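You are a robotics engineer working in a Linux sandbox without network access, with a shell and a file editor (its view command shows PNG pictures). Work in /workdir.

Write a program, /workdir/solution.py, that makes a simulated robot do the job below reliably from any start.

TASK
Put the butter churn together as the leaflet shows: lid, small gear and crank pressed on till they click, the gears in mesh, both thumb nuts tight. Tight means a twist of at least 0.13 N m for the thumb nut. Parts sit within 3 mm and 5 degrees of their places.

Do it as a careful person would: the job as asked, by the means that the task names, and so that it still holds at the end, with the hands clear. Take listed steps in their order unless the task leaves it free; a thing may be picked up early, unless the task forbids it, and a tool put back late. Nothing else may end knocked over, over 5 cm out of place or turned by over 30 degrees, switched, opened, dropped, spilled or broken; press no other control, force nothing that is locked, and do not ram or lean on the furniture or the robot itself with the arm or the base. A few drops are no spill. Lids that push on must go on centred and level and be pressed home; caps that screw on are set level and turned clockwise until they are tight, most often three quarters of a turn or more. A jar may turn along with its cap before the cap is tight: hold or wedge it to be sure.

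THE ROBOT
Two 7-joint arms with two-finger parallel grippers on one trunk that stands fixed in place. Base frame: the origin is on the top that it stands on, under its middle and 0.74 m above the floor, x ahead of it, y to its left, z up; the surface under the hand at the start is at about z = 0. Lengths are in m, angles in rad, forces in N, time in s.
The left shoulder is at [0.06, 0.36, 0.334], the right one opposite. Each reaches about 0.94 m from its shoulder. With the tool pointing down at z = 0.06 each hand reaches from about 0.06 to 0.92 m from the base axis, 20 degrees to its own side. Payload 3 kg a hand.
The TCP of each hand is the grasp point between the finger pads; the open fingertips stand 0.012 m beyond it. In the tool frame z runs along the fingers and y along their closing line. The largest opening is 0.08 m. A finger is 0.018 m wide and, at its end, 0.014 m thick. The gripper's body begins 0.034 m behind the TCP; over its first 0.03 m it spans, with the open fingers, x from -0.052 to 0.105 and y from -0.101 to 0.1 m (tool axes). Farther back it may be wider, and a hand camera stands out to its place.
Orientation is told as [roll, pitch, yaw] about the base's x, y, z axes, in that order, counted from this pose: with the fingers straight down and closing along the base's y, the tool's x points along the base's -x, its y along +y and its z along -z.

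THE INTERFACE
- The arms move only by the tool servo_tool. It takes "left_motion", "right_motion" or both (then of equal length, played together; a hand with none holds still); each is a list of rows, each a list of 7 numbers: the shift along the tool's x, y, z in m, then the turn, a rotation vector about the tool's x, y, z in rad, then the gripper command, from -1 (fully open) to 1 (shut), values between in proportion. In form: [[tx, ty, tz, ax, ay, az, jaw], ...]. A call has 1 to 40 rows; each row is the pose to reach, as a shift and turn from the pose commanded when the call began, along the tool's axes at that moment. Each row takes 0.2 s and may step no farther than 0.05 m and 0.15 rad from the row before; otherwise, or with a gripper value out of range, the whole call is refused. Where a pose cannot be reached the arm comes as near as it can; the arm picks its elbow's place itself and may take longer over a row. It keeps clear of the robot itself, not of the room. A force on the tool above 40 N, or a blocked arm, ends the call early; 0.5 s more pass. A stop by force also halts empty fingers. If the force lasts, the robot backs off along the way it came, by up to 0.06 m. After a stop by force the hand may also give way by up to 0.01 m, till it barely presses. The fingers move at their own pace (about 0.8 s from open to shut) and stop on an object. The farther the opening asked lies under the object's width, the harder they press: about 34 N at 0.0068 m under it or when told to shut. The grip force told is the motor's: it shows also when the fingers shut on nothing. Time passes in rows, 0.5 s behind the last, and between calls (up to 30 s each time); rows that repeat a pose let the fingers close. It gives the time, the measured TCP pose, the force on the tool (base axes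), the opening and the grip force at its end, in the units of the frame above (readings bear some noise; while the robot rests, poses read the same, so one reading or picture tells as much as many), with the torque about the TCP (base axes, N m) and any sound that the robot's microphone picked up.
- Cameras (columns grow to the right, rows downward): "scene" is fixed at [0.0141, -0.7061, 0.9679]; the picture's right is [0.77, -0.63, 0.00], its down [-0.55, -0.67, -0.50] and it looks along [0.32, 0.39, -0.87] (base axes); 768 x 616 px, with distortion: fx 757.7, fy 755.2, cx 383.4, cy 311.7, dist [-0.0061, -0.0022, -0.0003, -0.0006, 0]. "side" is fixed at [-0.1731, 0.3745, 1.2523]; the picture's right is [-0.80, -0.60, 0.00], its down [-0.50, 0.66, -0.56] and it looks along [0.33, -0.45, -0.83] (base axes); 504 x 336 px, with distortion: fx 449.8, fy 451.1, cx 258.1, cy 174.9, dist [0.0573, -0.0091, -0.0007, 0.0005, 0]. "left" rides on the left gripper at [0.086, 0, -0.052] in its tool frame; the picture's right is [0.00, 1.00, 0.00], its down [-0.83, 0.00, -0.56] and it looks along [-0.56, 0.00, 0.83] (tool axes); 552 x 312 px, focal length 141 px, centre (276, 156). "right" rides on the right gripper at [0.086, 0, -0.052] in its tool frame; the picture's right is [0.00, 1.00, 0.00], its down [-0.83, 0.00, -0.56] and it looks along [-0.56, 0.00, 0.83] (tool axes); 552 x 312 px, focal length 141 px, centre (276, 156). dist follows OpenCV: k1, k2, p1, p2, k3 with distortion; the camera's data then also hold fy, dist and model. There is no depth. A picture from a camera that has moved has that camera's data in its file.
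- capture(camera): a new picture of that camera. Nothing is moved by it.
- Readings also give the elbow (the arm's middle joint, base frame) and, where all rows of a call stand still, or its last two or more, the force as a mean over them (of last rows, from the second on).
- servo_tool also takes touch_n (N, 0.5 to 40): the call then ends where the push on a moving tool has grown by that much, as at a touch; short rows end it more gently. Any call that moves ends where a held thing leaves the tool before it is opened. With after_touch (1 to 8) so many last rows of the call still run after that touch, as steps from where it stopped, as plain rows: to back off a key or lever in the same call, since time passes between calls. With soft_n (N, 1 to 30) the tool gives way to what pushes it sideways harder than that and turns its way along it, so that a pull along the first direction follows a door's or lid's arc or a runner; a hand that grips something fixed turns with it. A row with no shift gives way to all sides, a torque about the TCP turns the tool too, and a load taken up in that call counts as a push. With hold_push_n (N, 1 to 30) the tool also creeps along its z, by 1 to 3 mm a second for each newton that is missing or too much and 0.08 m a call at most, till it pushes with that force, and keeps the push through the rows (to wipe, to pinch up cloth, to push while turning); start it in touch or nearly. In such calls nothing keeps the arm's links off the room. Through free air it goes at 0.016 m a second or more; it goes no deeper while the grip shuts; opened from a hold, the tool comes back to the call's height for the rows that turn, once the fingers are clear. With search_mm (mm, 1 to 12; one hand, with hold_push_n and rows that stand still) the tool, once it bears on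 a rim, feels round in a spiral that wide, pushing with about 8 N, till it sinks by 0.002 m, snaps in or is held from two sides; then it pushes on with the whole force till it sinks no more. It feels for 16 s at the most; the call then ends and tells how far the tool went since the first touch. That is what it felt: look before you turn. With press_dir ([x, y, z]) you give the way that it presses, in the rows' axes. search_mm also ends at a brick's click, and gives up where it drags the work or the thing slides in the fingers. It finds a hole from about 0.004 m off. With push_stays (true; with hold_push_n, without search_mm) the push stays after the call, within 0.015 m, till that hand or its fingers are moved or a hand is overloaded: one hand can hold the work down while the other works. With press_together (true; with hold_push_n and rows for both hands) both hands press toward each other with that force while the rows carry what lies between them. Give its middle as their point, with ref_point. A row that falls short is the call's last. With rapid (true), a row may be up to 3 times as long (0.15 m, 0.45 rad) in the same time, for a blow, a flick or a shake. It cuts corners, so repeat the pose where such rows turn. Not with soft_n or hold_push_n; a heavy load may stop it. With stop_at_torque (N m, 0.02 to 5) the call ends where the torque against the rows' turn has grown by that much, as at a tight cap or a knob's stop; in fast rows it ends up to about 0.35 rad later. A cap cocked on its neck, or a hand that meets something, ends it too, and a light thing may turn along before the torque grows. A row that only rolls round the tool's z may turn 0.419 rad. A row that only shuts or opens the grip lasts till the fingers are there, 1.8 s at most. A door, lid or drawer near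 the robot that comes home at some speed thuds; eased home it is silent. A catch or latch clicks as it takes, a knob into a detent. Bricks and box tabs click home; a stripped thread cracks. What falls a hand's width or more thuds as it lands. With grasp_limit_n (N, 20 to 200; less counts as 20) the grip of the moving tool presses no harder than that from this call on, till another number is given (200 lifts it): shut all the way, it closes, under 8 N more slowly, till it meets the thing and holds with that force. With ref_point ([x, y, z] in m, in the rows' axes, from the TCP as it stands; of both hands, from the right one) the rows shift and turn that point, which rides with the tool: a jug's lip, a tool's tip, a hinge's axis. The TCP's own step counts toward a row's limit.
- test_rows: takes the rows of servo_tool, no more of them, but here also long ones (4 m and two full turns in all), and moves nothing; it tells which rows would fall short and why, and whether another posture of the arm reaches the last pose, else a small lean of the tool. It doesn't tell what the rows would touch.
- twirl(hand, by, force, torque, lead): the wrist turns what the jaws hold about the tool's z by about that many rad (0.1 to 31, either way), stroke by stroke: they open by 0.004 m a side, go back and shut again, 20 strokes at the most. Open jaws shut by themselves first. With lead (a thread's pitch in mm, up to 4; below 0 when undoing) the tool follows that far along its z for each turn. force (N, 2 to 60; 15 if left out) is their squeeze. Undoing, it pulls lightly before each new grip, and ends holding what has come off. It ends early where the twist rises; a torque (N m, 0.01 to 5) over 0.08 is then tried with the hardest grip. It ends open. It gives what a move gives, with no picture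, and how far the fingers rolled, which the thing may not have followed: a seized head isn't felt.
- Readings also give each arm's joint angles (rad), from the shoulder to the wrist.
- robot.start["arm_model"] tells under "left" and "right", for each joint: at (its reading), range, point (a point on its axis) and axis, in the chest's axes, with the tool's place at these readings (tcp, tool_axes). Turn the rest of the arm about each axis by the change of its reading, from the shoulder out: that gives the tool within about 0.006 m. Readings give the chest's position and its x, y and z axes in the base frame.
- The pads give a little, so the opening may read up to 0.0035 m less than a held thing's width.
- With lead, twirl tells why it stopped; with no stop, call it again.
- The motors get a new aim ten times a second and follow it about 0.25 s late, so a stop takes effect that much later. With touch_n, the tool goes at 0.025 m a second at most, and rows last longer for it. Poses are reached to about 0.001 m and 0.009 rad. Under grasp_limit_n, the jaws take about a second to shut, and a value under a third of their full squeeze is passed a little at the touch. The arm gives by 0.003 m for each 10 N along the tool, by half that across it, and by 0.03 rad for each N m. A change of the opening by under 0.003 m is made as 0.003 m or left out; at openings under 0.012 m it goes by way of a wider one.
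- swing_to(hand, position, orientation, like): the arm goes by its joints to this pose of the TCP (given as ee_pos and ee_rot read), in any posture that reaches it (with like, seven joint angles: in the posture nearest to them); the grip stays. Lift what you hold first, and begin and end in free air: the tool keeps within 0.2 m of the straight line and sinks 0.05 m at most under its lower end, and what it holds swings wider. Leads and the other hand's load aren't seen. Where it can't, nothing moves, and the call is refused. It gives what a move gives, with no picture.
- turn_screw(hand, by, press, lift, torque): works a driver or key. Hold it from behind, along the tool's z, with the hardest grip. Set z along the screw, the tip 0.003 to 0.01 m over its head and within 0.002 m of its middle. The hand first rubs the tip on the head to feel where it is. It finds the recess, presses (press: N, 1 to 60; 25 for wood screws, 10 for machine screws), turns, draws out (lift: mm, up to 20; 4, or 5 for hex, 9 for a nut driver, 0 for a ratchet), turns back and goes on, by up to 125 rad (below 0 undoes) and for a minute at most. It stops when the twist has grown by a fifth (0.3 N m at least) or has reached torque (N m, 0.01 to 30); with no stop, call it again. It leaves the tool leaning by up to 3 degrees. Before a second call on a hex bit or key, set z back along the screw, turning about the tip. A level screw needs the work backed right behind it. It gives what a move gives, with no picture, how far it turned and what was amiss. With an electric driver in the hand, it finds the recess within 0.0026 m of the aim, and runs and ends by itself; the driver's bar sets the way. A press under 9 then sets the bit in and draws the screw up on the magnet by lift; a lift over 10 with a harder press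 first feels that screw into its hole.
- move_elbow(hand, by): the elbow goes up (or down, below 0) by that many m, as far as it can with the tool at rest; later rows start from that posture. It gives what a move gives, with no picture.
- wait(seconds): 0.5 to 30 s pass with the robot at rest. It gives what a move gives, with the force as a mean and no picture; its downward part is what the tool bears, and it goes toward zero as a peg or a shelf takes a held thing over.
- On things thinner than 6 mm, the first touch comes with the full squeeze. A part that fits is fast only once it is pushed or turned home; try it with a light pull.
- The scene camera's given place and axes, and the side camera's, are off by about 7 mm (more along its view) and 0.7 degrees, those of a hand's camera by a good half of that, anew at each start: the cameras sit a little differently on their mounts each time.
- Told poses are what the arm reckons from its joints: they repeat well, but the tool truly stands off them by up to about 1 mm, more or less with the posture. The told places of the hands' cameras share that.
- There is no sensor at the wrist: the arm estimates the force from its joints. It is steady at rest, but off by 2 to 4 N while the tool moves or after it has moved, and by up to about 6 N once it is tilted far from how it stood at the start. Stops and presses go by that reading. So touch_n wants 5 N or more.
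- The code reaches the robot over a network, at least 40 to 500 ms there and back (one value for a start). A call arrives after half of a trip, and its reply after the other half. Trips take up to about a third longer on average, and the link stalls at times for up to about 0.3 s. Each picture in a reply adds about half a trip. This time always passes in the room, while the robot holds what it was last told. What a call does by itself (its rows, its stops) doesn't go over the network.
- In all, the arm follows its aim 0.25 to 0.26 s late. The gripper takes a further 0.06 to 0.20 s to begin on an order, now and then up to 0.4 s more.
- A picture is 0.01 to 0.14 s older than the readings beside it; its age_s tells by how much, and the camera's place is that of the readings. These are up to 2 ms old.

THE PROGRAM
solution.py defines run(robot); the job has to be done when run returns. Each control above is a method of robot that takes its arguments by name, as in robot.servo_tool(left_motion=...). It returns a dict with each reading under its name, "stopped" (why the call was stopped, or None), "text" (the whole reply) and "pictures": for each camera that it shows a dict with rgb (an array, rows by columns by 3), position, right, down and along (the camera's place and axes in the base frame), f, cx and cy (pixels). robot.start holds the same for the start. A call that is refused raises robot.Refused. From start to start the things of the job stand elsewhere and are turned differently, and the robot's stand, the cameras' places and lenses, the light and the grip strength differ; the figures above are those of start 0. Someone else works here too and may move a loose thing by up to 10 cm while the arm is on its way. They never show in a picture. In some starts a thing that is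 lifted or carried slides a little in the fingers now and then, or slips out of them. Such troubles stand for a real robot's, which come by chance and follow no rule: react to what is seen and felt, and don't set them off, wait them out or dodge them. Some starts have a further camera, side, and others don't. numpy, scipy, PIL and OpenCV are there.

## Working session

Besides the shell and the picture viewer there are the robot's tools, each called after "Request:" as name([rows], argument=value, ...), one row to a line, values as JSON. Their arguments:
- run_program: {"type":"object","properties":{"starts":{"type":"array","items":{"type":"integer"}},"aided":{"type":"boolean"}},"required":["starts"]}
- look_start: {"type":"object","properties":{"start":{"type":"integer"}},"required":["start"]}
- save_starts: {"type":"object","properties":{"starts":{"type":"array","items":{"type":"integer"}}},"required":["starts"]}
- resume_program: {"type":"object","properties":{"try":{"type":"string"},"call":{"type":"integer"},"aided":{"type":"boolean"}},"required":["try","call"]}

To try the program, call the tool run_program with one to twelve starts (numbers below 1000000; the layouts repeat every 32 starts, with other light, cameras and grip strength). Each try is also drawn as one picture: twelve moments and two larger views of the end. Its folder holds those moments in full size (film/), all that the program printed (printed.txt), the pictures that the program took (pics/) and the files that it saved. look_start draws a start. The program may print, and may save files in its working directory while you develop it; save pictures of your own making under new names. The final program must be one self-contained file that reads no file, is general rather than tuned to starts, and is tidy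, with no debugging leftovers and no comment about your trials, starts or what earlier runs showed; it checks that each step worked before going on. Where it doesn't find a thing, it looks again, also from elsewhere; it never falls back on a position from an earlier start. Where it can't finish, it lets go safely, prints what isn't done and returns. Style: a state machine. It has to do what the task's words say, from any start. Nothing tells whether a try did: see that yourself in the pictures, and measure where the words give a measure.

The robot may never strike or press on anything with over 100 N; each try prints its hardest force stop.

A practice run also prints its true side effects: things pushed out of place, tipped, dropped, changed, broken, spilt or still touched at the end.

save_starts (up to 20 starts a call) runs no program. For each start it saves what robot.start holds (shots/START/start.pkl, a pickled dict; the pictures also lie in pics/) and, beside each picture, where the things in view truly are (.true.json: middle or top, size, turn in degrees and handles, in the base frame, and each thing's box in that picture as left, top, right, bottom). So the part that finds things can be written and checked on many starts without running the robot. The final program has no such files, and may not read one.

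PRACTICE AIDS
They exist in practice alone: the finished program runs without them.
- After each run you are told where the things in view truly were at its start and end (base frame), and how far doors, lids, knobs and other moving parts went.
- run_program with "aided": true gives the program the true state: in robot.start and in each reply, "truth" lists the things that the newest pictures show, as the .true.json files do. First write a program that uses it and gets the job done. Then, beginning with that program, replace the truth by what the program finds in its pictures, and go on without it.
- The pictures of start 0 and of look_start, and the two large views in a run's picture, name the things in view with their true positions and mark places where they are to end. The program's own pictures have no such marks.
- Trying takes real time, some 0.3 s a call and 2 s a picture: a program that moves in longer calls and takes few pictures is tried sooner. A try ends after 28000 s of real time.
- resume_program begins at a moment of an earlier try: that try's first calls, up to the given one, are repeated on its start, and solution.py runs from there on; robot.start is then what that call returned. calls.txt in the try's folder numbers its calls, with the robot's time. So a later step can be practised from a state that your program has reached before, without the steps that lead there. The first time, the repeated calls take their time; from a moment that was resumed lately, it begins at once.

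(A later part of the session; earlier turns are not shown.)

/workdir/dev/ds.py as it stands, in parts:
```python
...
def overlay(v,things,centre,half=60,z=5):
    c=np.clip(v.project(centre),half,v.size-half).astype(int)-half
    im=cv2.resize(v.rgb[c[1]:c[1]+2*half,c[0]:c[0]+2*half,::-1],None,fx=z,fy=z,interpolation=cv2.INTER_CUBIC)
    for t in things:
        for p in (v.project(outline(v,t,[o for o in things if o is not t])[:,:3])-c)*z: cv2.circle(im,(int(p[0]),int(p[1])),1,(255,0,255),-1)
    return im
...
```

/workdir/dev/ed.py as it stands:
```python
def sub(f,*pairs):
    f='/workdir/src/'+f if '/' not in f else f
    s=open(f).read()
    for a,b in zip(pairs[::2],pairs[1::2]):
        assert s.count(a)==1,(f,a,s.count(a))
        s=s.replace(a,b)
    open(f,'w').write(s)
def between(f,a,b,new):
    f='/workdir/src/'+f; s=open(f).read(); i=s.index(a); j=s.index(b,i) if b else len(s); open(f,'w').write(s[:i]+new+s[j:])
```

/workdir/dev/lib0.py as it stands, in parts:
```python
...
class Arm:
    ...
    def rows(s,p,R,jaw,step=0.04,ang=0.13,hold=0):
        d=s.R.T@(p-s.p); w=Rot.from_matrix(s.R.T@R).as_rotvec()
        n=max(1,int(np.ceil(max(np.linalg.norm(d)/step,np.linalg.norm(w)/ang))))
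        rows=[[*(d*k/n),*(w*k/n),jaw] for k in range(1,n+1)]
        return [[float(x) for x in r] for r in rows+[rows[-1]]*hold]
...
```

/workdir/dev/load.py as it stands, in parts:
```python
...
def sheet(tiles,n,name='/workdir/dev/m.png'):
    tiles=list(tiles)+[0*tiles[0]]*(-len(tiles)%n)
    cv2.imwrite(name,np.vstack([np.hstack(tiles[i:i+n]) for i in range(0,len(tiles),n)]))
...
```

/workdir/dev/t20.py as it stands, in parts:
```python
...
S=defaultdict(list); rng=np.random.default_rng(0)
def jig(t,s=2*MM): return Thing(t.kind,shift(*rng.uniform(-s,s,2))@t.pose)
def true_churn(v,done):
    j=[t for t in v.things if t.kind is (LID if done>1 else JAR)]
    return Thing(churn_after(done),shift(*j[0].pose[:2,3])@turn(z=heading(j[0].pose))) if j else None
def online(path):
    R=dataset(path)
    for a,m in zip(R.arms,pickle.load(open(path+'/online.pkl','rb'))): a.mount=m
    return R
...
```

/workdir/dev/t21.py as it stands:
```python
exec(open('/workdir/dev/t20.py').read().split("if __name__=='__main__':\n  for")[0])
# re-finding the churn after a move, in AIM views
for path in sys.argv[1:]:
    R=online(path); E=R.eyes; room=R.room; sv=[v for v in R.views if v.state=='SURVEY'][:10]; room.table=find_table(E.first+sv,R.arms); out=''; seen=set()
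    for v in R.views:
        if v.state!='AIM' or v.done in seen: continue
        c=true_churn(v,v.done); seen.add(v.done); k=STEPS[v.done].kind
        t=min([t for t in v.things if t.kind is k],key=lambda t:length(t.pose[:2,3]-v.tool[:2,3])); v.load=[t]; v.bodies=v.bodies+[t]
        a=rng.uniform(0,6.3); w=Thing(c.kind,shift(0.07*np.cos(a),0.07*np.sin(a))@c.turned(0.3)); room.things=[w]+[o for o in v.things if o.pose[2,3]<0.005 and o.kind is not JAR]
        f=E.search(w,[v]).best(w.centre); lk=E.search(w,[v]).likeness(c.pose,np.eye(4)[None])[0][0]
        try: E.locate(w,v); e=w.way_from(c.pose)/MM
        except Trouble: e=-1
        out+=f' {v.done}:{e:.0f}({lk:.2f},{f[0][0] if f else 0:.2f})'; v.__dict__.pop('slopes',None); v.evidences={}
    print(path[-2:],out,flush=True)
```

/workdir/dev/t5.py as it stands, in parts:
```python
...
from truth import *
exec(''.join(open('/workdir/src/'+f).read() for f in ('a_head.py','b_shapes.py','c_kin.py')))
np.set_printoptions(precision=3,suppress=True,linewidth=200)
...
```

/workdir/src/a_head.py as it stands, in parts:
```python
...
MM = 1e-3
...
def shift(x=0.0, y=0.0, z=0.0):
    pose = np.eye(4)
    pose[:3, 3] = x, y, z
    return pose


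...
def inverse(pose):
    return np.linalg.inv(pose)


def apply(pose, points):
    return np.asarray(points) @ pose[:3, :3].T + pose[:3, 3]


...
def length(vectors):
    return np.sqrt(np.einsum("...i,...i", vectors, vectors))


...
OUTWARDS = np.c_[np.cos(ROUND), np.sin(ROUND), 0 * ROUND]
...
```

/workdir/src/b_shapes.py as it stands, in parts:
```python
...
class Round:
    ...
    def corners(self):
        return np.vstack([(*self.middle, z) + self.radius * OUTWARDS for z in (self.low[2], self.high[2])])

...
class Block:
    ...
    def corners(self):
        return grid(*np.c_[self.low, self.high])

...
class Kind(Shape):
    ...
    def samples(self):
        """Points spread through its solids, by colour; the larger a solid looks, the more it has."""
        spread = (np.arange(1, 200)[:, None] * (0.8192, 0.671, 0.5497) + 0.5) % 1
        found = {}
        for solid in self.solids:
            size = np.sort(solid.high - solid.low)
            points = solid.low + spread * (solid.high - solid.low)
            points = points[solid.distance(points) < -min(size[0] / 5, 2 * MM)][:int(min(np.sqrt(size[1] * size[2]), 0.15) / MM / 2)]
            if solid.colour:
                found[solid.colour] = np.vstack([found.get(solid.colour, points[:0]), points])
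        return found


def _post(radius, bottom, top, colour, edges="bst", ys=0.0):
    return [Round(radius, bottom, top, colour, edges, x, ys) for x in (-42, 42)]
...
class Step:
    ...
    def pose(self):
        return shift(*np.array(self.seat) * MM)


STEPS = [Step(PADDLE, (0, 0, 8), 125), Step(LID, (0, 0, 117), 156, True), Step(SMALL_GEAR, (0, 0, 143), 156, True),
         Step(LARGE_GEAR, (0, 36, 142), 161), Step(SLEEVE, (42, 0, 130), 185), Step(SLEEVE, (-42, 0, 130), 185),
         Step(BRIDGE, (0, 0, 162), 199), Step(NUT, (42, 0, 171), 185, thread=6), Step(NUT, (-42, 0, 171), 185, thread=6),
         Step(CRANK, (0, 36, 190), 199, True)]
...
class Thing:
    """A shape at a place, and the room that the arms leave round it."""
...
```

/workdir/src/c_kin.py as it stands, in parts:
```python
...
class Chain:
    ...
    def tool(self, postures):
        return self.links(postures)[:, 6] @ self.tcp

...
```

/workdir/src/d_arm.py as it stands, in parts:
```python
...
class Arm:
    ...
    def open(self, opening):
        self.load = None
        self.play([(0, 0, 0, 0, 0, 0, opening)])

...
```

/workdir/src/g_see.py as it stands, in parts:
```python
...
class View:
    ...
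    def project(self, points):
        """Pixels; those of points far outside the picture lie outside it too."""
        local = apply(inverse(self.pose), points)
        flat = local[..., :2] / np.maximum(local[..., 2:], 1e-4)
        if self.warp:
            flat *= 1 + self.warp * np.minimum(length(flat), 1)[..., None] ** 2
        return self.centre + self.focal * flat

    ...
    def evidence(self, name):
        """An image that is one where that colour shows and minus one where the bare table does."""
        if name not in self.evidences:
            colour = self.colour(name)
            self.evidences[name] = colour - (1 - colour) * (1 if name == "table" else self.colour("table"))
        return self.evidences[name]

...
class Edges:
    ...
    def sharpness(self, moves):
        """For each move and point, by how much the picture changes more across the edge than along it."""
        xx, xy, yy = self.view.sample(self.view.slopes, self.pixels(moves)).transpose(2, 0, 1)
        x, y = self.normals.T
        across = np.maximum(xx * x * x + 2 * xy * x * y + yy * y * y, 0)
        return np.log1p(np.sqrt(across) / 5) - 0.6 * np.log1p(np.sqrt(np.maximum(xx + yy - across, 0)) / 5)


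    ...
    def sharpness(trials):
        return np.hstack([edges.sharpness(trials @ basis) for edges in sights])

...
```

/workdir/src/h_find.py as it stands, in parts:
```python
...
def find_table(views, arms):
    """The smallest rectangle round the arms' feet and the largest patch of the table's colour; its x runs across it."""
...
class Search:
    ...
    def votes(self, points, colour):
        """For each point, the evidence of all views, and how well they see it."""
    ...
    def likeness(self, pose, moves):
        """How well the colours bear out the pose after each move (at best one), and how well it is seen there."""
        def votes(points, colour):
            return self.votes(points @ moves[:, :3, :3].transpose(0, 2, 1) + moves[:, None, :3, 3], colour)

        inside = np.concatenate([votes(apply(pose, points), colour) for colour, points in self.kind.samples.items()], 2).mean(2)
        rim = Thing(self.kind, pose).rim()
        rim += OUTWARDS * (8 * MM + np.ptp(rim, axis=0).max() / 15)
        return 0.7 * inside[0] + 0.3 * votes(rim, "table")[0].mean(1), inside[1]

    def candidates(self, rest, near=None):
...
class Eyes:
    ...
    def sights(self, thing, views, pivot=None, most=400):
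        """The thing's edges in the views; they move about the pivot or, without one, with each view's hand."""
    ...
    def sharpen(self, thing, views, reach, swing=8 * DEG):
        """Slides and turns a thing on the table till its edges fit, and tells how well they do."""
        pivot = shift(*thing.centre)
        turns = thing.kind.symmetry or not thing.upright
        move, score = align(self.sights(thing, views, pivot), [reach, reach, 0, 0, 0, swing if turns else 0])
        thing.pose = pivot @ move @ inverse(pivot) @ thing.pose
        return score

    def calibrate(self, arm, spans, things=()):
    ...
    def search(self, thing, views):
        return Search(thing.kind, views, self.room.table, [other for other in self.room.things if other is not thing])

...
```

```bash
cd /workdir; export OMP_NUM_THREADS=1; cat > dev/t22.py <<'E'
exec(open('/workdir/dev/t20.py').read().split("if __name__=='__main__':\n  for")[0])
tiles=[]
for path in sys.argv[1:]:
    R=online(path); E=R.eyes; room=R.room; sv=[v for v in R.views if v.state=='SURVEY']; room.table=find_table(E.first+sv[:9],R.arms)
    groups=[[v for v in sv if v.done==d][:9] for d in sorted({v.done for v in sv})]+[[[v for v in R.views if v.state=='AIM' and v.done==d][0]] for d in (0,2,4)]
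    for g in groups:
        c=next(x for x in (true_churn(v,v.done) for v in g) if x); room.things=[c]; S_=E.search(c,g)
        rim=c.rim(); rim+=OUTWARDS*(8*MM+np.ptp(rim,axis=0).max()/15)
        print(path[-2:],g[0].state,g[0].done,{k:(len(p),round(float(S_.votes(apply(c.pose,p)[None],k)[0].mean()),2)) for k,p in c.kind.samples.items()},'rim',round(float(S_.votes(rim[None],'table')[0].mean()),2))
        if g[0].done in(0,4,8):
            v=min(g,key=lambda v:length(v.project(c.centre)-v.centre)); tiles+=[v.rgb[:,120:432,::-1],np.uint8(127+127*np.dstack([v.evidence(k) for k in ('glass','pale','table')]))[:,120:432]]
        for v in g: v.evidences={}
sheet(tiles[:16],4)
E
timeout 550 python dev/t22.py runs/022_start{60,37}
```

```text
60 SURVEY 0 {'glass': (116, 0.63)} rim 0.67
60 SURVEY 8 {'pale': (60, 0.41), 'brass': (68, 0.28), 'steel': (48, 0.41), 'red': (33, 0.25), 'black': (22, 0.13), 'green': (42, 0.58), 'glass': (116, 0.13)} rim 0.1
60 AIM 0 {'glass': (116, -0.36)} rim 0.61
60 AIM 2 {'pale': (60, 0.78), 'brass': (29, 0.76), 'steel': (34, 0.65), 'glass': (116, -0.01)} rim -0.07
60 AIM 4 {'pale': (60, 0.6), 'brass': (49, 0.6), 'steel': (48, 0.49), 'red': (33, 0.63), 'glass': (116, 0.0)} rim -0.43
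37 SURVEY 0 {'glass': (116, 0.86)} rim 0.53
37 SURVEY 6 {'pale': (60, 0.66), 'brass': (49, 0.5), 'steel': (48, 0.48), 'red': (33, 0.81), 'black': (22, 0.64), 'glass': (116, 0.22)} rim 0.51
37 AIM 0 {'glass': (116, -0.25)} rim 0.5
37 AIM 2 {'pale': (60, 0.83), 'brass': (29, 0.73), 'steel': (34, 0.65), 'glass': (116, -0.01)} rim -0.07
37 AIM 4 {'pale': (60, 0.61), 'brass': (49, 0.57), 'steel': (48, 0.61), 'red': (33, 0.6), 'glass': (116, -0.0)} rim -0.16
```

View /workdir/dev/m.png

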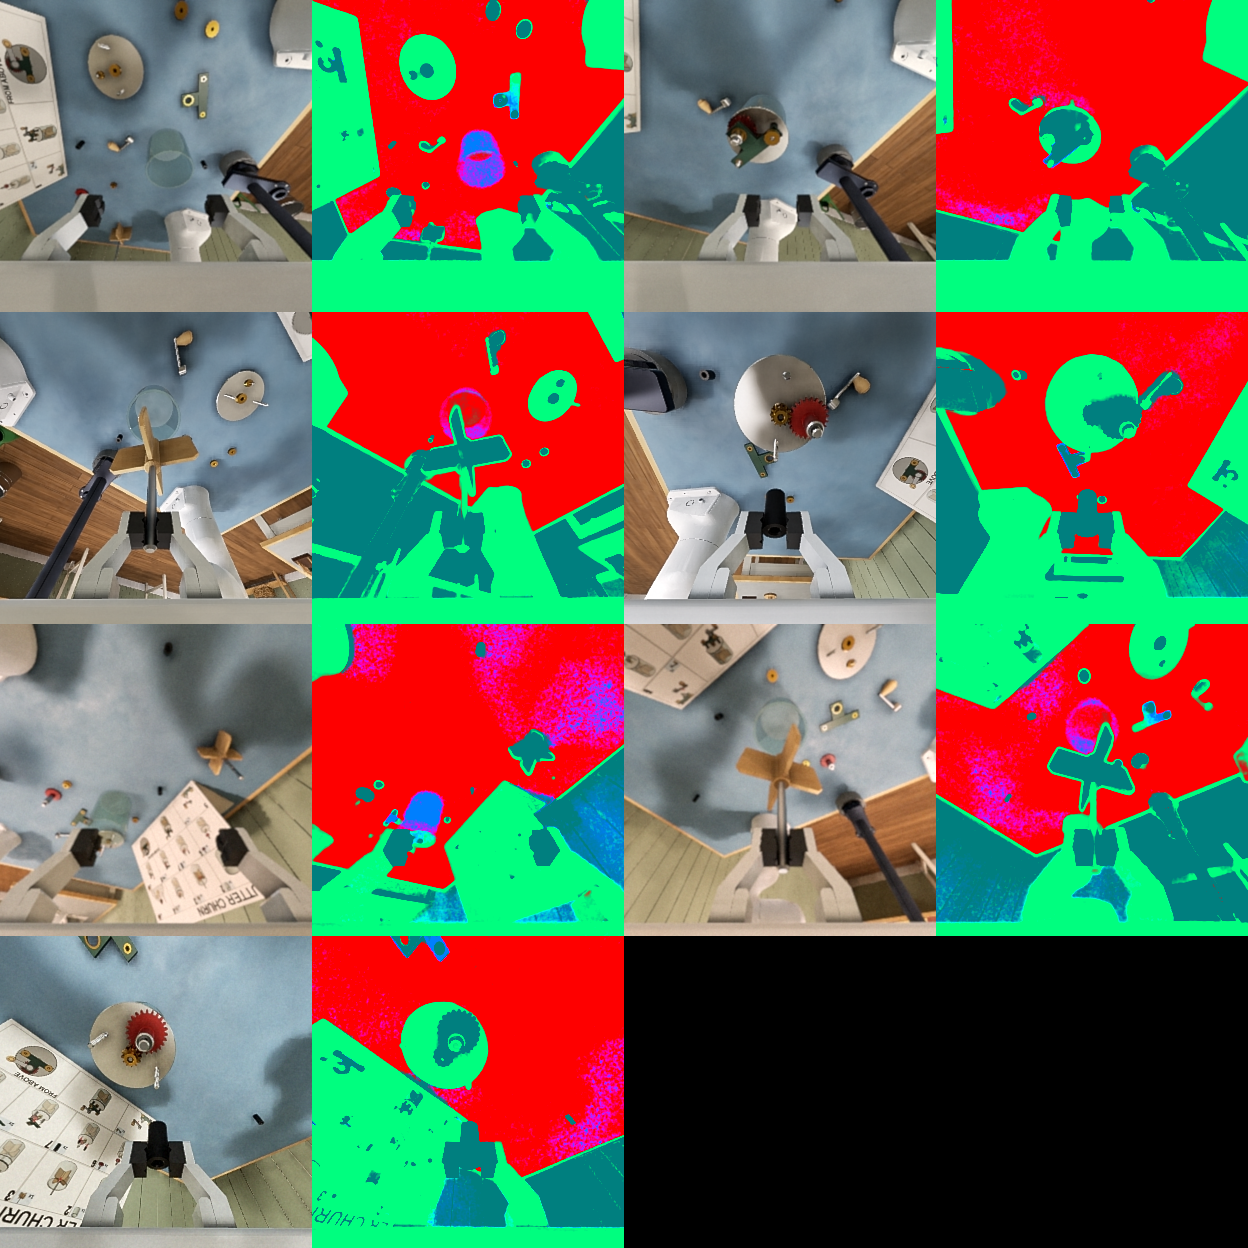

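```bash
cd /workdir; export OMP_NUM_THREADS=1; cat > /tmp/e.py <<'E'
exec(open('/workdir/dev/ed.py').read())
sub('b_shapes.py','''        """Points spread through its solids, by colour; the larger a solid looks, the more it has."""''','''        """Points spread through its solids, by colour; the larger a solid looks, the more it has. A lid hides glass."""''',
'''        return found


def _post''','''        return {colour: points for colour, points in found.items() if colour != "glass" or "pale" not in found}


def _post''')
sub('h_find.py','''        rim += OUTWARDS * (8 * MM + np.ptp(rim, axis=0).max() / 15)
''','''        rim += OUTWARDS * (8 * MM + np.ptp(rim, axis=0).max() / 15)
        rim[:, 2] = apply(pose, self.kind.solids[0].corners())[:, 2].min()
''','''        thing.pose = pivot @ move @ inverse(pivot) @ thing.pose
        return score
''','''        thing.pose = pivot @ move @ inverse(pivot) @ thing.pose
        return score * (1.4 if "glass" in thing.kind.samples else 1)
''')
E
python /tmp/e.py; timeout 400 python dev/t21.py runs/022*; cat > dev/t23.py <<'E'
exec(open('/workdir/dev/t20.py').read().split("if __name__=='__main__':\n  for")[0])
for path in sys.argv[1:]:
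    R=online(path); E=R.eyes; room=R.room
    for v in R.views:
        if v.done>9 or v.state not in('PICK','AIM'): continue
        k=STEPS[v.done].kind; cand=[t for t in v.things if t.kind is k]
        if not cand: continue
        t=min(cand,key=lambda t:length(t.pose[:2,3]-v.tool[:2,3])); room.things=[]
        if v.state=='AIM': v.load=[t]; t=true_churn(v,v.done)
        if t is None or not t.upright: continue
        name=t.kind.name+('J' if 'glass' in t.kind.samples else ''); a=rng.uniform(0,6.3)
        S[name,0].append(E.sharpen(jig(t),[v],8*MM)); S[name,1].append(E.sharpen(Thing(t.kind,shift(*rng.uniform(.025,.08)*OUTWARDS[rng.integers(24)])@t.pose),[v],8*MM))
        v.__dict__.pop('slopes',None)
np.set_printoptions(precision=2)
for k in sorted({k for k,_ in S}): print(k,len(S[k,0]),'true',np.sort(S[k,0])[:4],'wrong',np.sort(S[k,1])[-4:])
E
timeout 170 python dev/t23.py runs/022*
```

```text
32  0:-1(-0.24,0.00) 1:-1(0.15,0.00) 2:1(0.75,0.78) 3:57(0.57,0.60) 4:1(0.62,0.62)
35  0:-1(0.10,0.00) 1:70(0.22,0.00) 2:2(0.78,0.78) 3:59(0.58,0.66) 4:1(0.62,0.65) 5:4(0.68,0.66) 6:2(0.47,0.51) 7:4(0.35,0.42) 8:0(0.39,0.42) 9:0(0.45,0.45)
37  0:-1(0.01,0.00) 1:-1(0.20,0.00) 2:57(0.70,0.71) 3:14(0.63,0.65) 4:1(0.63,0.64) 5:1(0.59,0.60) 6:4(0.55,0.54)
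40  0:-1(0.21,0.00) 1:-1(0.16,0.00) 2:2(0.67,0.69) 3:36(0.70,0.68) 4:0(0.60,0.59) 5:6(0.44,0.51) 6:60(0.46,0.45) 7:1(0.33,0.38) 8:1(0.38,0.38) 9:-1(0.17,0.00)
51  0:-1(0.01,0.00) 1:-1(0.14,0.00) 2:1(0.64,0.66) 3:2(0.57,0.60) 4:1(0.66,0.66) 5:1(0.62,0.63) 6:1(0.47,0.52) 7:2(0.32,0.40) 8:1(0.29,0.38) 9:-1(0.17,0.00)
60  0:-1(-0.02,0.00) 1:-1(0.12,0.00) 2:2(0.71,0.76) 3:2(0.74,0.75) 4:3(0.60,0.62) 5:2(0.63,0.63) 6:1(0.49,0.49) 7:1(0.39,0.44) 8:1(0.40,0.41)
bridge 18 true [1.16 1.18 1.2  1.21] wrong [0.36 0.37 0.43 0.54]
churn 86 true [0.99 1.02 1.04 1.05] wrong [0.44 0.44 0.47 0.56]
churnJ 24 true [0.77 0.92 0.95 0.97] wrong [0.89 1.24 1.39 2.18]
crank 10 true [1.18 1.22 1.37 1.42] wrong [0.24 0.35 0.43 0.52]
large gear 16 true [1.08 1.09 1.1  1.12] wrong [0.24 0.25 0.27 0.3 ]
lid 16 true [1.47 1.47 1.48 1.49] wrong [0.31 0.32 0.37 0.4 ]
paddle 16 true [1.2  1.21 1.26 1.26] wrong [0.45 0.54 0.67 0.74]
sleeve 28 true [1.06 1.09 1.17 1.18] wrong [0.32 0.38 0.39 0.79]
small gear 16 true [1.15 1.15 1.17 1.21] wrong [0.22 0.25 0.32 1.19]
thumb nut 24 true [1.41 1.43 1.53 1.53] wrong [0.22 0.22 0.3  0.36]
```

```bash
cd /workdir; export OMP_NUM_THREADS=1; cat > dev/t24.py <<'E'
exec(open('/workdir/dev/t20.py').read().split("if __name__=='__main__':\n  for")[0])
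tiles=[]; rows=[]
for path in sys.argv[1:]:
    R=online(path); E=R.eyes; room=R.room
    for v in R.views:
        if v.done>1 or v.state!='AIM': continue
        k=STEPS[v.done].kind; t=min([t for t in v.things if t.kind is k],key=lambda t:length(t.pose[:2,3]-v.tool[:2,3])); room.things=[]; v.load=[t]; c=true_churn(v,v.done)
        for j in range(7):
            u=jig(c) if j==0 else Thing(c.kind,shift(*rng.uniform(.02,.1)*OUTWARDS[rng.integers(24)])@c.pose)
            s=E.sharpen(u,[v],8*MM); e=E.sights(u,[v])[0]
            sh=e.sharpness(np.zeros((1,6)))[0] if len(e.points) else np.zeros(1)
            rows.append((j>0,v.done,s,len(e.points),np.median(sh),np.clip(sh,0,0.8).mean(),(sh>0.3).mean()))
            if (j==0 and s<0.95 or j>0 and s>0.85) and len(tiles)<12:
                im=overlay(v,[u],u.centre,100,2); cv2.putText(im,f'{j>0} {s:.2f}',(5,20),0,0.7,(0,255,255),2); tiles.append(im)
        v.__dict__.pop('slopes',None)
a=np.array(rows); np.set_printoptions(precision=2)
print(a[a[:,0]==0][:,1:].T); w=a[a[:,0]==1]; print(w[np.argsort(-w[:,2])[:14],1:].T); sheet(tiles,4)
E
timeout 300 python dev/t24.py runs/022*
```

```text
[[  0.     0.     1.     1.     0.     0.     1.     1.     0.     0.     1.     1.     0.     0.     1.     1.     0.     0.     1.     1.     0.     0.     1.     1.  ]
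 [  1.16   1.11   1.17   1.29   0.78   1.01   0.96   0.97   1.     1.01   1.04   1.16   1.05   1.11   1.11   1.3    0.95   0.92   1.08   1.15   1.16   1.08   1.14   1.24]
 [202.   250.   205.   217.   208.   258.   268.   249.   230.   260.   279.   254.   239.   263.   207.   212.   228.   258.   200.   211.   234.   259.   210.   215.  ]
 [  0.82   0.79   0.99   1.04   0.57   0.71   0.76   0.8    0.72   0.84   0.84   0.99   0.73   0.85   0.84   1.14   0.68   0.7    0.86   1.03   0.79   0.78   0.82   1.09]
 [  0.67   0.64   0.7    0.7    0.56   0.63   0.64   0.65   0.64   0.64   0.63   0.69   0.64   0.63   0.67   0.72   0.61   0.62   0.68   0.68   0.66   0.66   0.68   0.68]
 [  0.95   0.9    0.95   0.94   0.89   0.86   0.9    0.9    0.9    0.9    0.9    0.95   0.95   0.88   0.93   0.95   0.88   0.91   0.91   0.92   0.94   0.93   0.95   0.93]]
[[  1.     1.     1.     1.     1.     1.     1.     1.     1.     1.     1.     1.     1.     1.  ]
 [  2.37   1.25   1.02   1.01   0.99   0.98   0.93   0.87   0.87   0.87   0.86   0.84   0.78   0.77]
 [  0.    27.    90.    92.    56.    18.    76.    69.    35.   145.    25.    65.   158.    95.  ]
 [  0.     0.3    0.43   0.37   0.25   0.62   0.91   0.28   0.19   0.47   0.34   0.13   0.2    0.09]
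 [  0.     0.33   0.44   0.42   0.33   0.58   0.56   0.35   0.38   0.46   0.38   0.18   0.33   0.18]
 [  0.     0.44   0.63   0.61   0.41   0.94   0.74   0.43   0.49   0.61   0.52   0.22   0.42   0.2 ]]
```

```bash
cd /workdir && wc -l src/*.py && cat dev/mk.sh && cat src/a_head.py src/b_shapes.py
```

```text
   91 src/a_head.py
  285 src/b_shapes.py
  116 src/c_kin.py
  124 src/d_arm.py
  156 src/e_room.py
  184 src/f_plan.py
  175 src/g_see.py
  292 src/h_find.py
  359 src/i_job.py
 1782 total
cd /workdir; cat src/[a-i]_*.py dev/logger.py > solution.py; python -m pyflakes solution.py 2>/dev/null || python -c "import ast;ast.parse(open('solution.py').read())"
"""Puts the butter churn together with two arms, from what their cameras show.

Lengths are in metres, angles in radians, poses are 4 x 4 matrices in the base frame.
The tables of shapes are written in millimetres.
"""
from copy import copy
from dataclasses import dataclass, replace
from enum import Enum, auto
from functools import cache, cached_property
from itertools import product
from operator import itemgetter

import cv2
import numpy as np
from scipy.spatial.distance import cdist
from scipy.spatial.transform import Rotation

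MM = 1e-3
DEG = np.pi / 180
first = itemgetter(0)


class Trouble(Exception):
    """A step did not work out; the state machine decides what to do about it."""


class Blocked(Trouble):
    """There is no clear way to where an arm was to go; it has not set out."""


# ---------------------------------------------------------------- poses

def shift(x=0.0, y=0.0, z=0.0):
    pose = np.eye(4)
    pose[:3, 3] = x, y, z
    return pose


def turn(x=0.0, y=0.0, z=0.0):
    pose = np.eye(4)
    pose[:3, :3] = cv2.Rodrigues(np.array([x, y, z], float))[0]
    return pose


def inverse(pose):
    return np.linalg.inv(pose)


def apply(pose, points):
    return np.asarray(points) @ pose[:3, :3].T + pose[:3, 3]


def rotvec(pose):
    return Rotation.from_matrix(pose[..., :3, :3]).as_rotvec()


def heading(pose):
    return np.arctan2(pose[1, 0], pose[0, 0])


def wrap(angle):
    return (angle + np.pi) % (2 * np.pi) - np.pi


def length(vectors):
    return np.sqrt(np.einsum("...i,...i", vectors, vectors))


def unit(vectors):
    return vectors / np.maximum(length(vectors), 1e-12)[..., None]


def grid(*axes):
    return np.stack(np.meshgrid(*axes, indexing="ij"), -1).reshape(-1, len(axes))


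def beads(start, end, radius, count):
    """A row of spheres (x, y, z, radius)."""
    return np.c_[np.linspace(start, end, count), np.full(count, radius)]


DOWN = turn(y=np.pi)
ROUND = np.arange(0, 360, 15) * DEG
OUTWARDS = np.c_[np.cos(ROUND), np.sin(ROUND), 0 * ROUND]


def pointing(x, y, z, yaw, lean=0.0):
    """The tool's pose, fingers down; a lean above zero raises the hand's camera."""
    return shift(x, y, z) @ turn(z=yaw) @ turn(y=lean) @ DOWN


# ---------------------------------------------------------------- shapes

def _outside(*excess):
    """Signed distance from how far a point exceeds each of a solid's bounds."""
    excess = np.stack(excess)
    return np.sqrt((np.maximum(excess, 0) ** 2).sum(0)) + np.minimum(excess.max(0), 0)


def _slab(origin, rays, low, high):
    """Where rays enter and leave the space between two bounds."""
    rays = np.where(np.abs(rays) < 1e-9, 1e-9, rays)
    first, second = (low - origin) / rays, (high - origin) / rays
    return np.minimum(first, second), np.maximum(first, second)


def _line(start, end, step):
    """Points along an edge, each with the edge's direction."""
    start, end = np.asarray(start), np.asarray(end)
    count = int(length(end - start) / step) + 1
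    shares = (np.arange(count)[:, None] + 0.5) / count
    return np.c_[start + shares * (end - start), np.tile(unit(end - start), (count, 1))]


class Round:
    """An upright cylinder. Its edges that show are named by b(ottom), s(ides) and t(op)."""

    def __init__(self, radius, bottom, top, colour=None, edges="bst", x=0.0, y=0.0):
        self.radius, self.colour, self.edges = radius * MM, colour, edges
        self.low, self.high = np.array([(x - radius, y - radius, bottom), (x + radius, y + radius, top)]) * MM

    @property
    def middle(self):
        return (self.low + self.high)[:2] / 2

    def corners(self):
        return np.vstack([(*self.middle, z) + self.radius * OUTWARDS for z in (self.low[2], self.high[2])])

    def distance(self, p):
        return _outside(length(p[..., :2] - self.middle) - self.radius,
                        np.maximum(self.low[2] - p[..., 2], p[..., 2] - self.high[2]))

    def hit(self, origin, rays):
        start = origin[:2] - self.middle
        speed = (rays[:, :2] ** 2).sum(1) + 1e-12
        nearest = -(rays[:, :2] @ start) / speed
        half = nearest ** 2 - (start @ start - self.radius ** 2) / speed
        enter, leave = _slab(origin[2], rays[:, 2], self.low[2], self.high[2])
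        enter = np.maximum(enter, nearest - np.sqrt(np.abs(half)))
        leave = np.minimum(leave, nearest + np.sqrt(np.abs(half)))
        return np.where((half > 0) & (enter < leave) & (enter > 0), enter, np.inf)

    def outline(self, eye, step):
        angles = np.linspace(0, 2 * np.pi, int(2 * np.pi * self.radius / step) + 4, endpoint=False)
        cos, sin = np.cos(angles), np.sin(angles)
        ring = self.middle + self.radius * np.c_[cos, sin]
        rows = [np.c_[ring, 0 * cos + z, -sin, cos, 0 * cos]
                for z, name in ((self.low[2], "b"), (self.high[2], "t")) if name in self.edges]
        x, y = eye[:2] - self.middle
        if "s" in self.edges and np.hypot(x, y) > self.radius:
            for angle in np.arctan2(y, x) + np.array([-1, 1]) * np.arccos(self.radius / np.hypot(x, y)):
                foot = self.middle + self.radius * np.array([np.cos(angle), np.sin(angle)])
                rows.append(_line([*foot, self.low[2]], [*foot, self.high[2]], step))
        return rows


class Block:
    """A box along its part's axes. Its edges that show are named as a cylinder's."""

    def __init__(self, xs, ys, zs, colour=None, edges="bst"):
        self.low, self.high = np.array([xs, ys, zs]).T * MM
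        self.colour, self.edges = colour, edges

    def corners(self):
        return grid(*np.c_[self.low, self.high])

    def distance(self, p):
        return _outside(*np.moveaxis(np.maximum(self.low - p, p - self.high), -1, 0))

    def hit(self, origin, rays):
        enter, leave = _slab(origin, rays, self.low, self.high)
        enter = enter.max(1)
        return np.where((enter < leave.min(1)) & (enter > 0), enter, np.inf)

    def outline(self, eye, step):
        (x0, y0, z0), (x1, y1, z1) = self.low, self.high
        corners = [(x0, y0), (x1, y0), (x1, y1), (x0, y1)]
        return [_line(start, end, step) for a, b in zip(corners, corners[1:] + corners[:1])
                for name, start, end in (("b", (*a, z0), (*b, z0)), ("s", (*a, z0), (*a, z1)),
                                         ("t", (*a, z1), (*b, z1))) if name in self.edges]


class Balls:
    """A set of spheres (x, y, z, radius)."""

    colour = None

    def __init__(self, spheres):
        self.centres, self.radii = spheres[:, :3], spheres[:, 3]
        self.low = (self.centres - self.radii[:, None]).min(0)
        self.high = (self.centres + self.radii[:, None]).max(0)

    def distance(self, p):
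        return (cdist(p, self.centres) - self.radii).min(1)

    def hit(self, origin, rays):
        offsets = self.centres - origin
        nearest = rays @ offsets.T
        half = nearest ** 2 - (offsets ** 2).sum(1) + self.radii ** 2
        enter = nearest - np.sqrt(np.abs(half))
        return np.where((half > 0) & (enter > 0), enter, np.inf).min(1)


class Shape:
    """Solids that move together."""

    def __init__(self, *solids):
        self.solids = solids
        self.bounds = Block(*np.c_[np.min([s.low for s in solids], 0), np.max([s.high for s in solids], 0)] / MM)

    def distance(self, pose, points, limit=np.inf):
        """How far the points are from it; beyond the limit, a lower bound will do."""
        local = apply(inverse(pose), points)
        distances = self.bounds.distance(local)
        near = distances < limit
        if near.any():
            distances[near] = np.min([solid.distance(local[near]) for solid in self.solids], 0)
        return distances

    def hit(self, pose, origin, rays, opaque=False):
        """How far rays of unit length go before they meet it, or else its opaque solids."""
        origin, rays = apply(inverse(pose), origin), rays @ pose[:3, :3]
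        enter, leave = _slab(origin, rays, self.bounds.low, self.bounds.high)
        near = enter.max(1) <= leave.min(1)
        depths = np.full(len(rays), np.inf)
        for solid in self.solids:
            if not (opaque and solid.colour == "glass"):
                depths[near] = np.minimum(depths[near], solid.hit(origin, rays[near]))
        return depths

    def spheres(self):
        """Spheres that cover it roughly."""
        size = self.bounds.high - self.bounds.low
        counts = np.ceil(size / max(0.02, size.max() / 5))
        centres = self.bounds.low + (grid(*map(np.arange, counts)) + 0.5) * size / counts
        radius = 0.6 * (size / counts).max()
        centres = centres[self.distance(np.eye(4), centres) < radius]
        return np.c_[centres, np.full(len(centres), radius)]


# ---------------------------------------------------------------- the parts and their places

@dataclass
class Grip:
    """Where the middle of the pads goes, and the closing line; without one, any way round the part's axis."""
    point: tuple
    width: float
    across: tuple = None
    fits: bool = True


class Kind(Shape):
    """A part: its solids, its grips, and the tilts (in degrees) at which it rests on the table, the usual one first."""

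    def __init__(self, name, solids, grips=(), tilts=(0,), symmetry=0, twist=0):
        super().__init__(*solids)
        self.name, self.grips, self.symmetry = name, grips, symmetry
        self.corners = np.vstack([solid.corners() for solid in solids])
        self.middle = (self.bounds.low + self.bounds.high) / 2
        self.rests = [self.lowering(rest) @ rest for rest in (turn(x=tilt * DEG) @ turn(z=twist * DEG) for tilt in tilts)]

    def lowering(self, pose):
        """The shift that brings it from that pose down to the table."""
        return shift(z=-apply(pose, self.corners)[:, 2].min())

    @cached_property
    def samples(self):
        """Points spread through its solids, by colour; the larger a solid looks, the more it has. A lid hides glass."""
        spread = (np.arange(1, 200)[:, None] * (0.8192, 0.671, 0.5497) + 0.5) % 1
        found = {}
        for solid in self.solids:
            size = np.sort(solid.high - solid.low)
            points = solid.low + spread * (solid.high - solid.low)
            points = points[solid.distance(points) < -min(size[0] / 5, 2 * MM)][:int(min(np.sqrt(size[1] * size[2]), 0.15) / MM / 2)]
            if solid.colour:
                found[solid.colour] = np.vstack([found.get(solid.colour, points[:0]), points])
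        return {colour: points for colour, points in found.items() if colour != "glass" or "pale" not in found}


def _post(radius, bottom, top, colour, edges="bst", ys=0.0):
    return [Round(radius, bottom, top, colour, edges, x, ys) for x in (-42, 42)]


LEAFLET = Kind("leaflet", [Block((-210, 210), (-3, 3), (0, 328), "pale"), Block((-210, 210), (0, 70), (60, 290))],
               tilts=[-36], symmetry=1)
LEAFLET_HEIGHT = 0.265
JAR = Kind("jar", [Round(58, 0, 125, "glass"), Round(54, 8, 125, "glass", "t")])
PADDLE = Kind("paddle", [Block((-51.5, 51.5), (-3, 3), (0, 62), "wood"), Block((-3, 3), (-51.5, 51.5), (0, 62), "wood"),
                         Round(4, 62, 147.5, "steel", "st")],
              [Grip((0, 0, 133), 8)], (0, 90, 112), symmetry=4, twist=45)
LID = Kind("lid", [Round(60.8, 8, 12.5, "pale", "t"), Round(54, 0, 8, edges=""), Round(11.2, 12.5, 20, "brass", "b"),
                   Round(11.9, 20, 24.9, "brass", "st"), Round(4.4, 20, 25, edges="t"), Round(7.9, 13, 24.6, "brass", y=36),
                   Round(3, 25, 43, "steel", "st", y=36), *_post(2.9, 13, 67.5, "steel", "st")],
           [Grip((0, 0, 21.7), 23)], symmetry=1)
SMALL_GEAR = Kind("small gear", [Round(13, 0, 8, "brass", "b"), Round(7.7, 8, 16.2, "brass", "st"), Round(4, 8, 16.1, edges="t")],
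                  [Grip((0, 0, 16), 15)], (0, 90, 124, 180))
LARGE_GEAR = Kind("large gear", [Round(24.5, 0, 8, "red"), Round(9, 8, 20, "red", "s"), Round(9, 20, 45.6, "steel"),
                                 Round(7.1, 45.6, 47.4, edges="t"), Round(4.9, 47.4, 56.3, "steel", "st")],
                  [Grip((0, 0, 39), 18)], (0, 112.5))
SLEEVE = Kind("sleeve", [Round(7.7, 0, 31.9, "black"), Round(3.7, 0, 31.9, edges="t")], [Grip((0, 0, 29), 15.8)], (0, 90))
BRIDGE = Kind("bridge", [Block((-54, 54), (-11, 11), (0, 9), "green"), Block((-16, 16), (11, 52), (0, 9), "green"),
                         Round(12.3, 0, 9, edges="t", y=36), Round(9.4, 0, 9, edges="t", y=36), *_post(6.1, 0, 9.1, None, "t"),
                         *_post(3.1, 0, 9.1, None, "t")],
              [Grip((0, 20.5, 8.7), 63, (0, 1, 0)), Grip((0, 26, 8.7), 32, (1, 0, 0))], symmetry=1)
NUT = Kind("thumb nut", [Round(12.1, 3.7, 13, "brass"), Round(7, 0, 3.7, "brass", "bs"), Round(3, 0, 13, edges="bt")],
           [Grip((0, 0, 10.2), 24.5)], (0, 90, 180))
CRANK = Kind("crank", [Round(11.2, 20, 34, "wood", "s", 57.5), Round(6.5, 4, 39, "wood", "", 57.5),
                       Round(9.9, 0, 15.7, "steel"), Block((0, 64), (-7, 7), (0, 4), "steel")],
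             [Grip((0, 0, 10.7), 19, (0, 1, 0)), Grip((57.5, 0, 28), 21.6, (1, 0, 0), fits=False)],
             (81, -81, 0), symmetry=1)


@dataclass
class Step:
    """A step of the leaflet: the part's foot in the churn's frame, and its height where the part first meets the churn."""
    kind: Kind
    seat: tuple
    entry: float
    clicks: bool = False
    thread: float = 0.0

    def pose(self):
        return shift(*np.array(self.seat) * MM)


STEPS = [Step(PADDLE, (0, 0, 8), 125), Step(LID, (0, 0, 117), 156, True), Step(SMALL_GEAR, (0, 0, 143), 156, True),
         Step(LARGE_GEAR, (0, 36, 142), 161), Step(SLEEVE, (42, 0, 130), 185), Step(SLEEVE, (-42, 0, 130), 185),
         Step(BRIDGE, (0, 0, 162), 199), Step(NUT, (42, 0, 171), 185, thread=6), Step(NUT, (-42, 0, 171), 185, thread=6),
         Step(CRANK, (0, 36, 190), 199, True)]


def moved(solid, offset):
    twin = copy(solid)
    twin.low, twin.high = solid.low + offset, solid.high + offset
    return twin


@cache
def churn_after(count):
    """The jar with that many parts on. Of the paddle, which may stand turned any way, it has the shaft alone."""
    solids = [moved(solid, step.pose()[:3, 3]) for step in STEPS[:count]
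              for solid in (step.kind.solids[-1:] if step.kind is PADDLE else step.kind.solids)]
    return Kind("churn", [*solids[1:], *JAR.solids, *solids[:1]], symmetry=int(count > 1))


@dataclass(eq=False)
class Thing:
    """A shape at a place, and the room that the arms leave round it."""
    kind: Shape
    pose: np.ndarray
    margin: float = 0.006

    @property
    def upright(self):
        return self.pose[2, 2] > 0.99

    @property
    def centre(self):
        return apply(self.pose, self.kind.middle)

    def turned(self, angle, about=None):
        """Its pose after a turn on the table, about its centre or another point."""
        pivot = shift(*(self.centre if about is None else about))
        return pivot @ turn(z=angle) @ inverse(pivot) @ self.pose

    def way_from(self, pose):
        """How far it has come from that pose, with any turn that shows."""
        axes = [0, 2] if self.kind.symmetry == 1 else [2]
        return length(self.centre - apply(pose, self.kind.middle)) + 0.03 * length((self.pose - pose)[:3, axes].T).max()

    def rim(self):
        """The points of its footprint that lie farthest out, all the way round."""
        footprint = apply(self.pose, self.kind.corners) * (1, 1, 0)
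        return footprint[(footprint @ OUTWARDS.T).argmax(0)]
```

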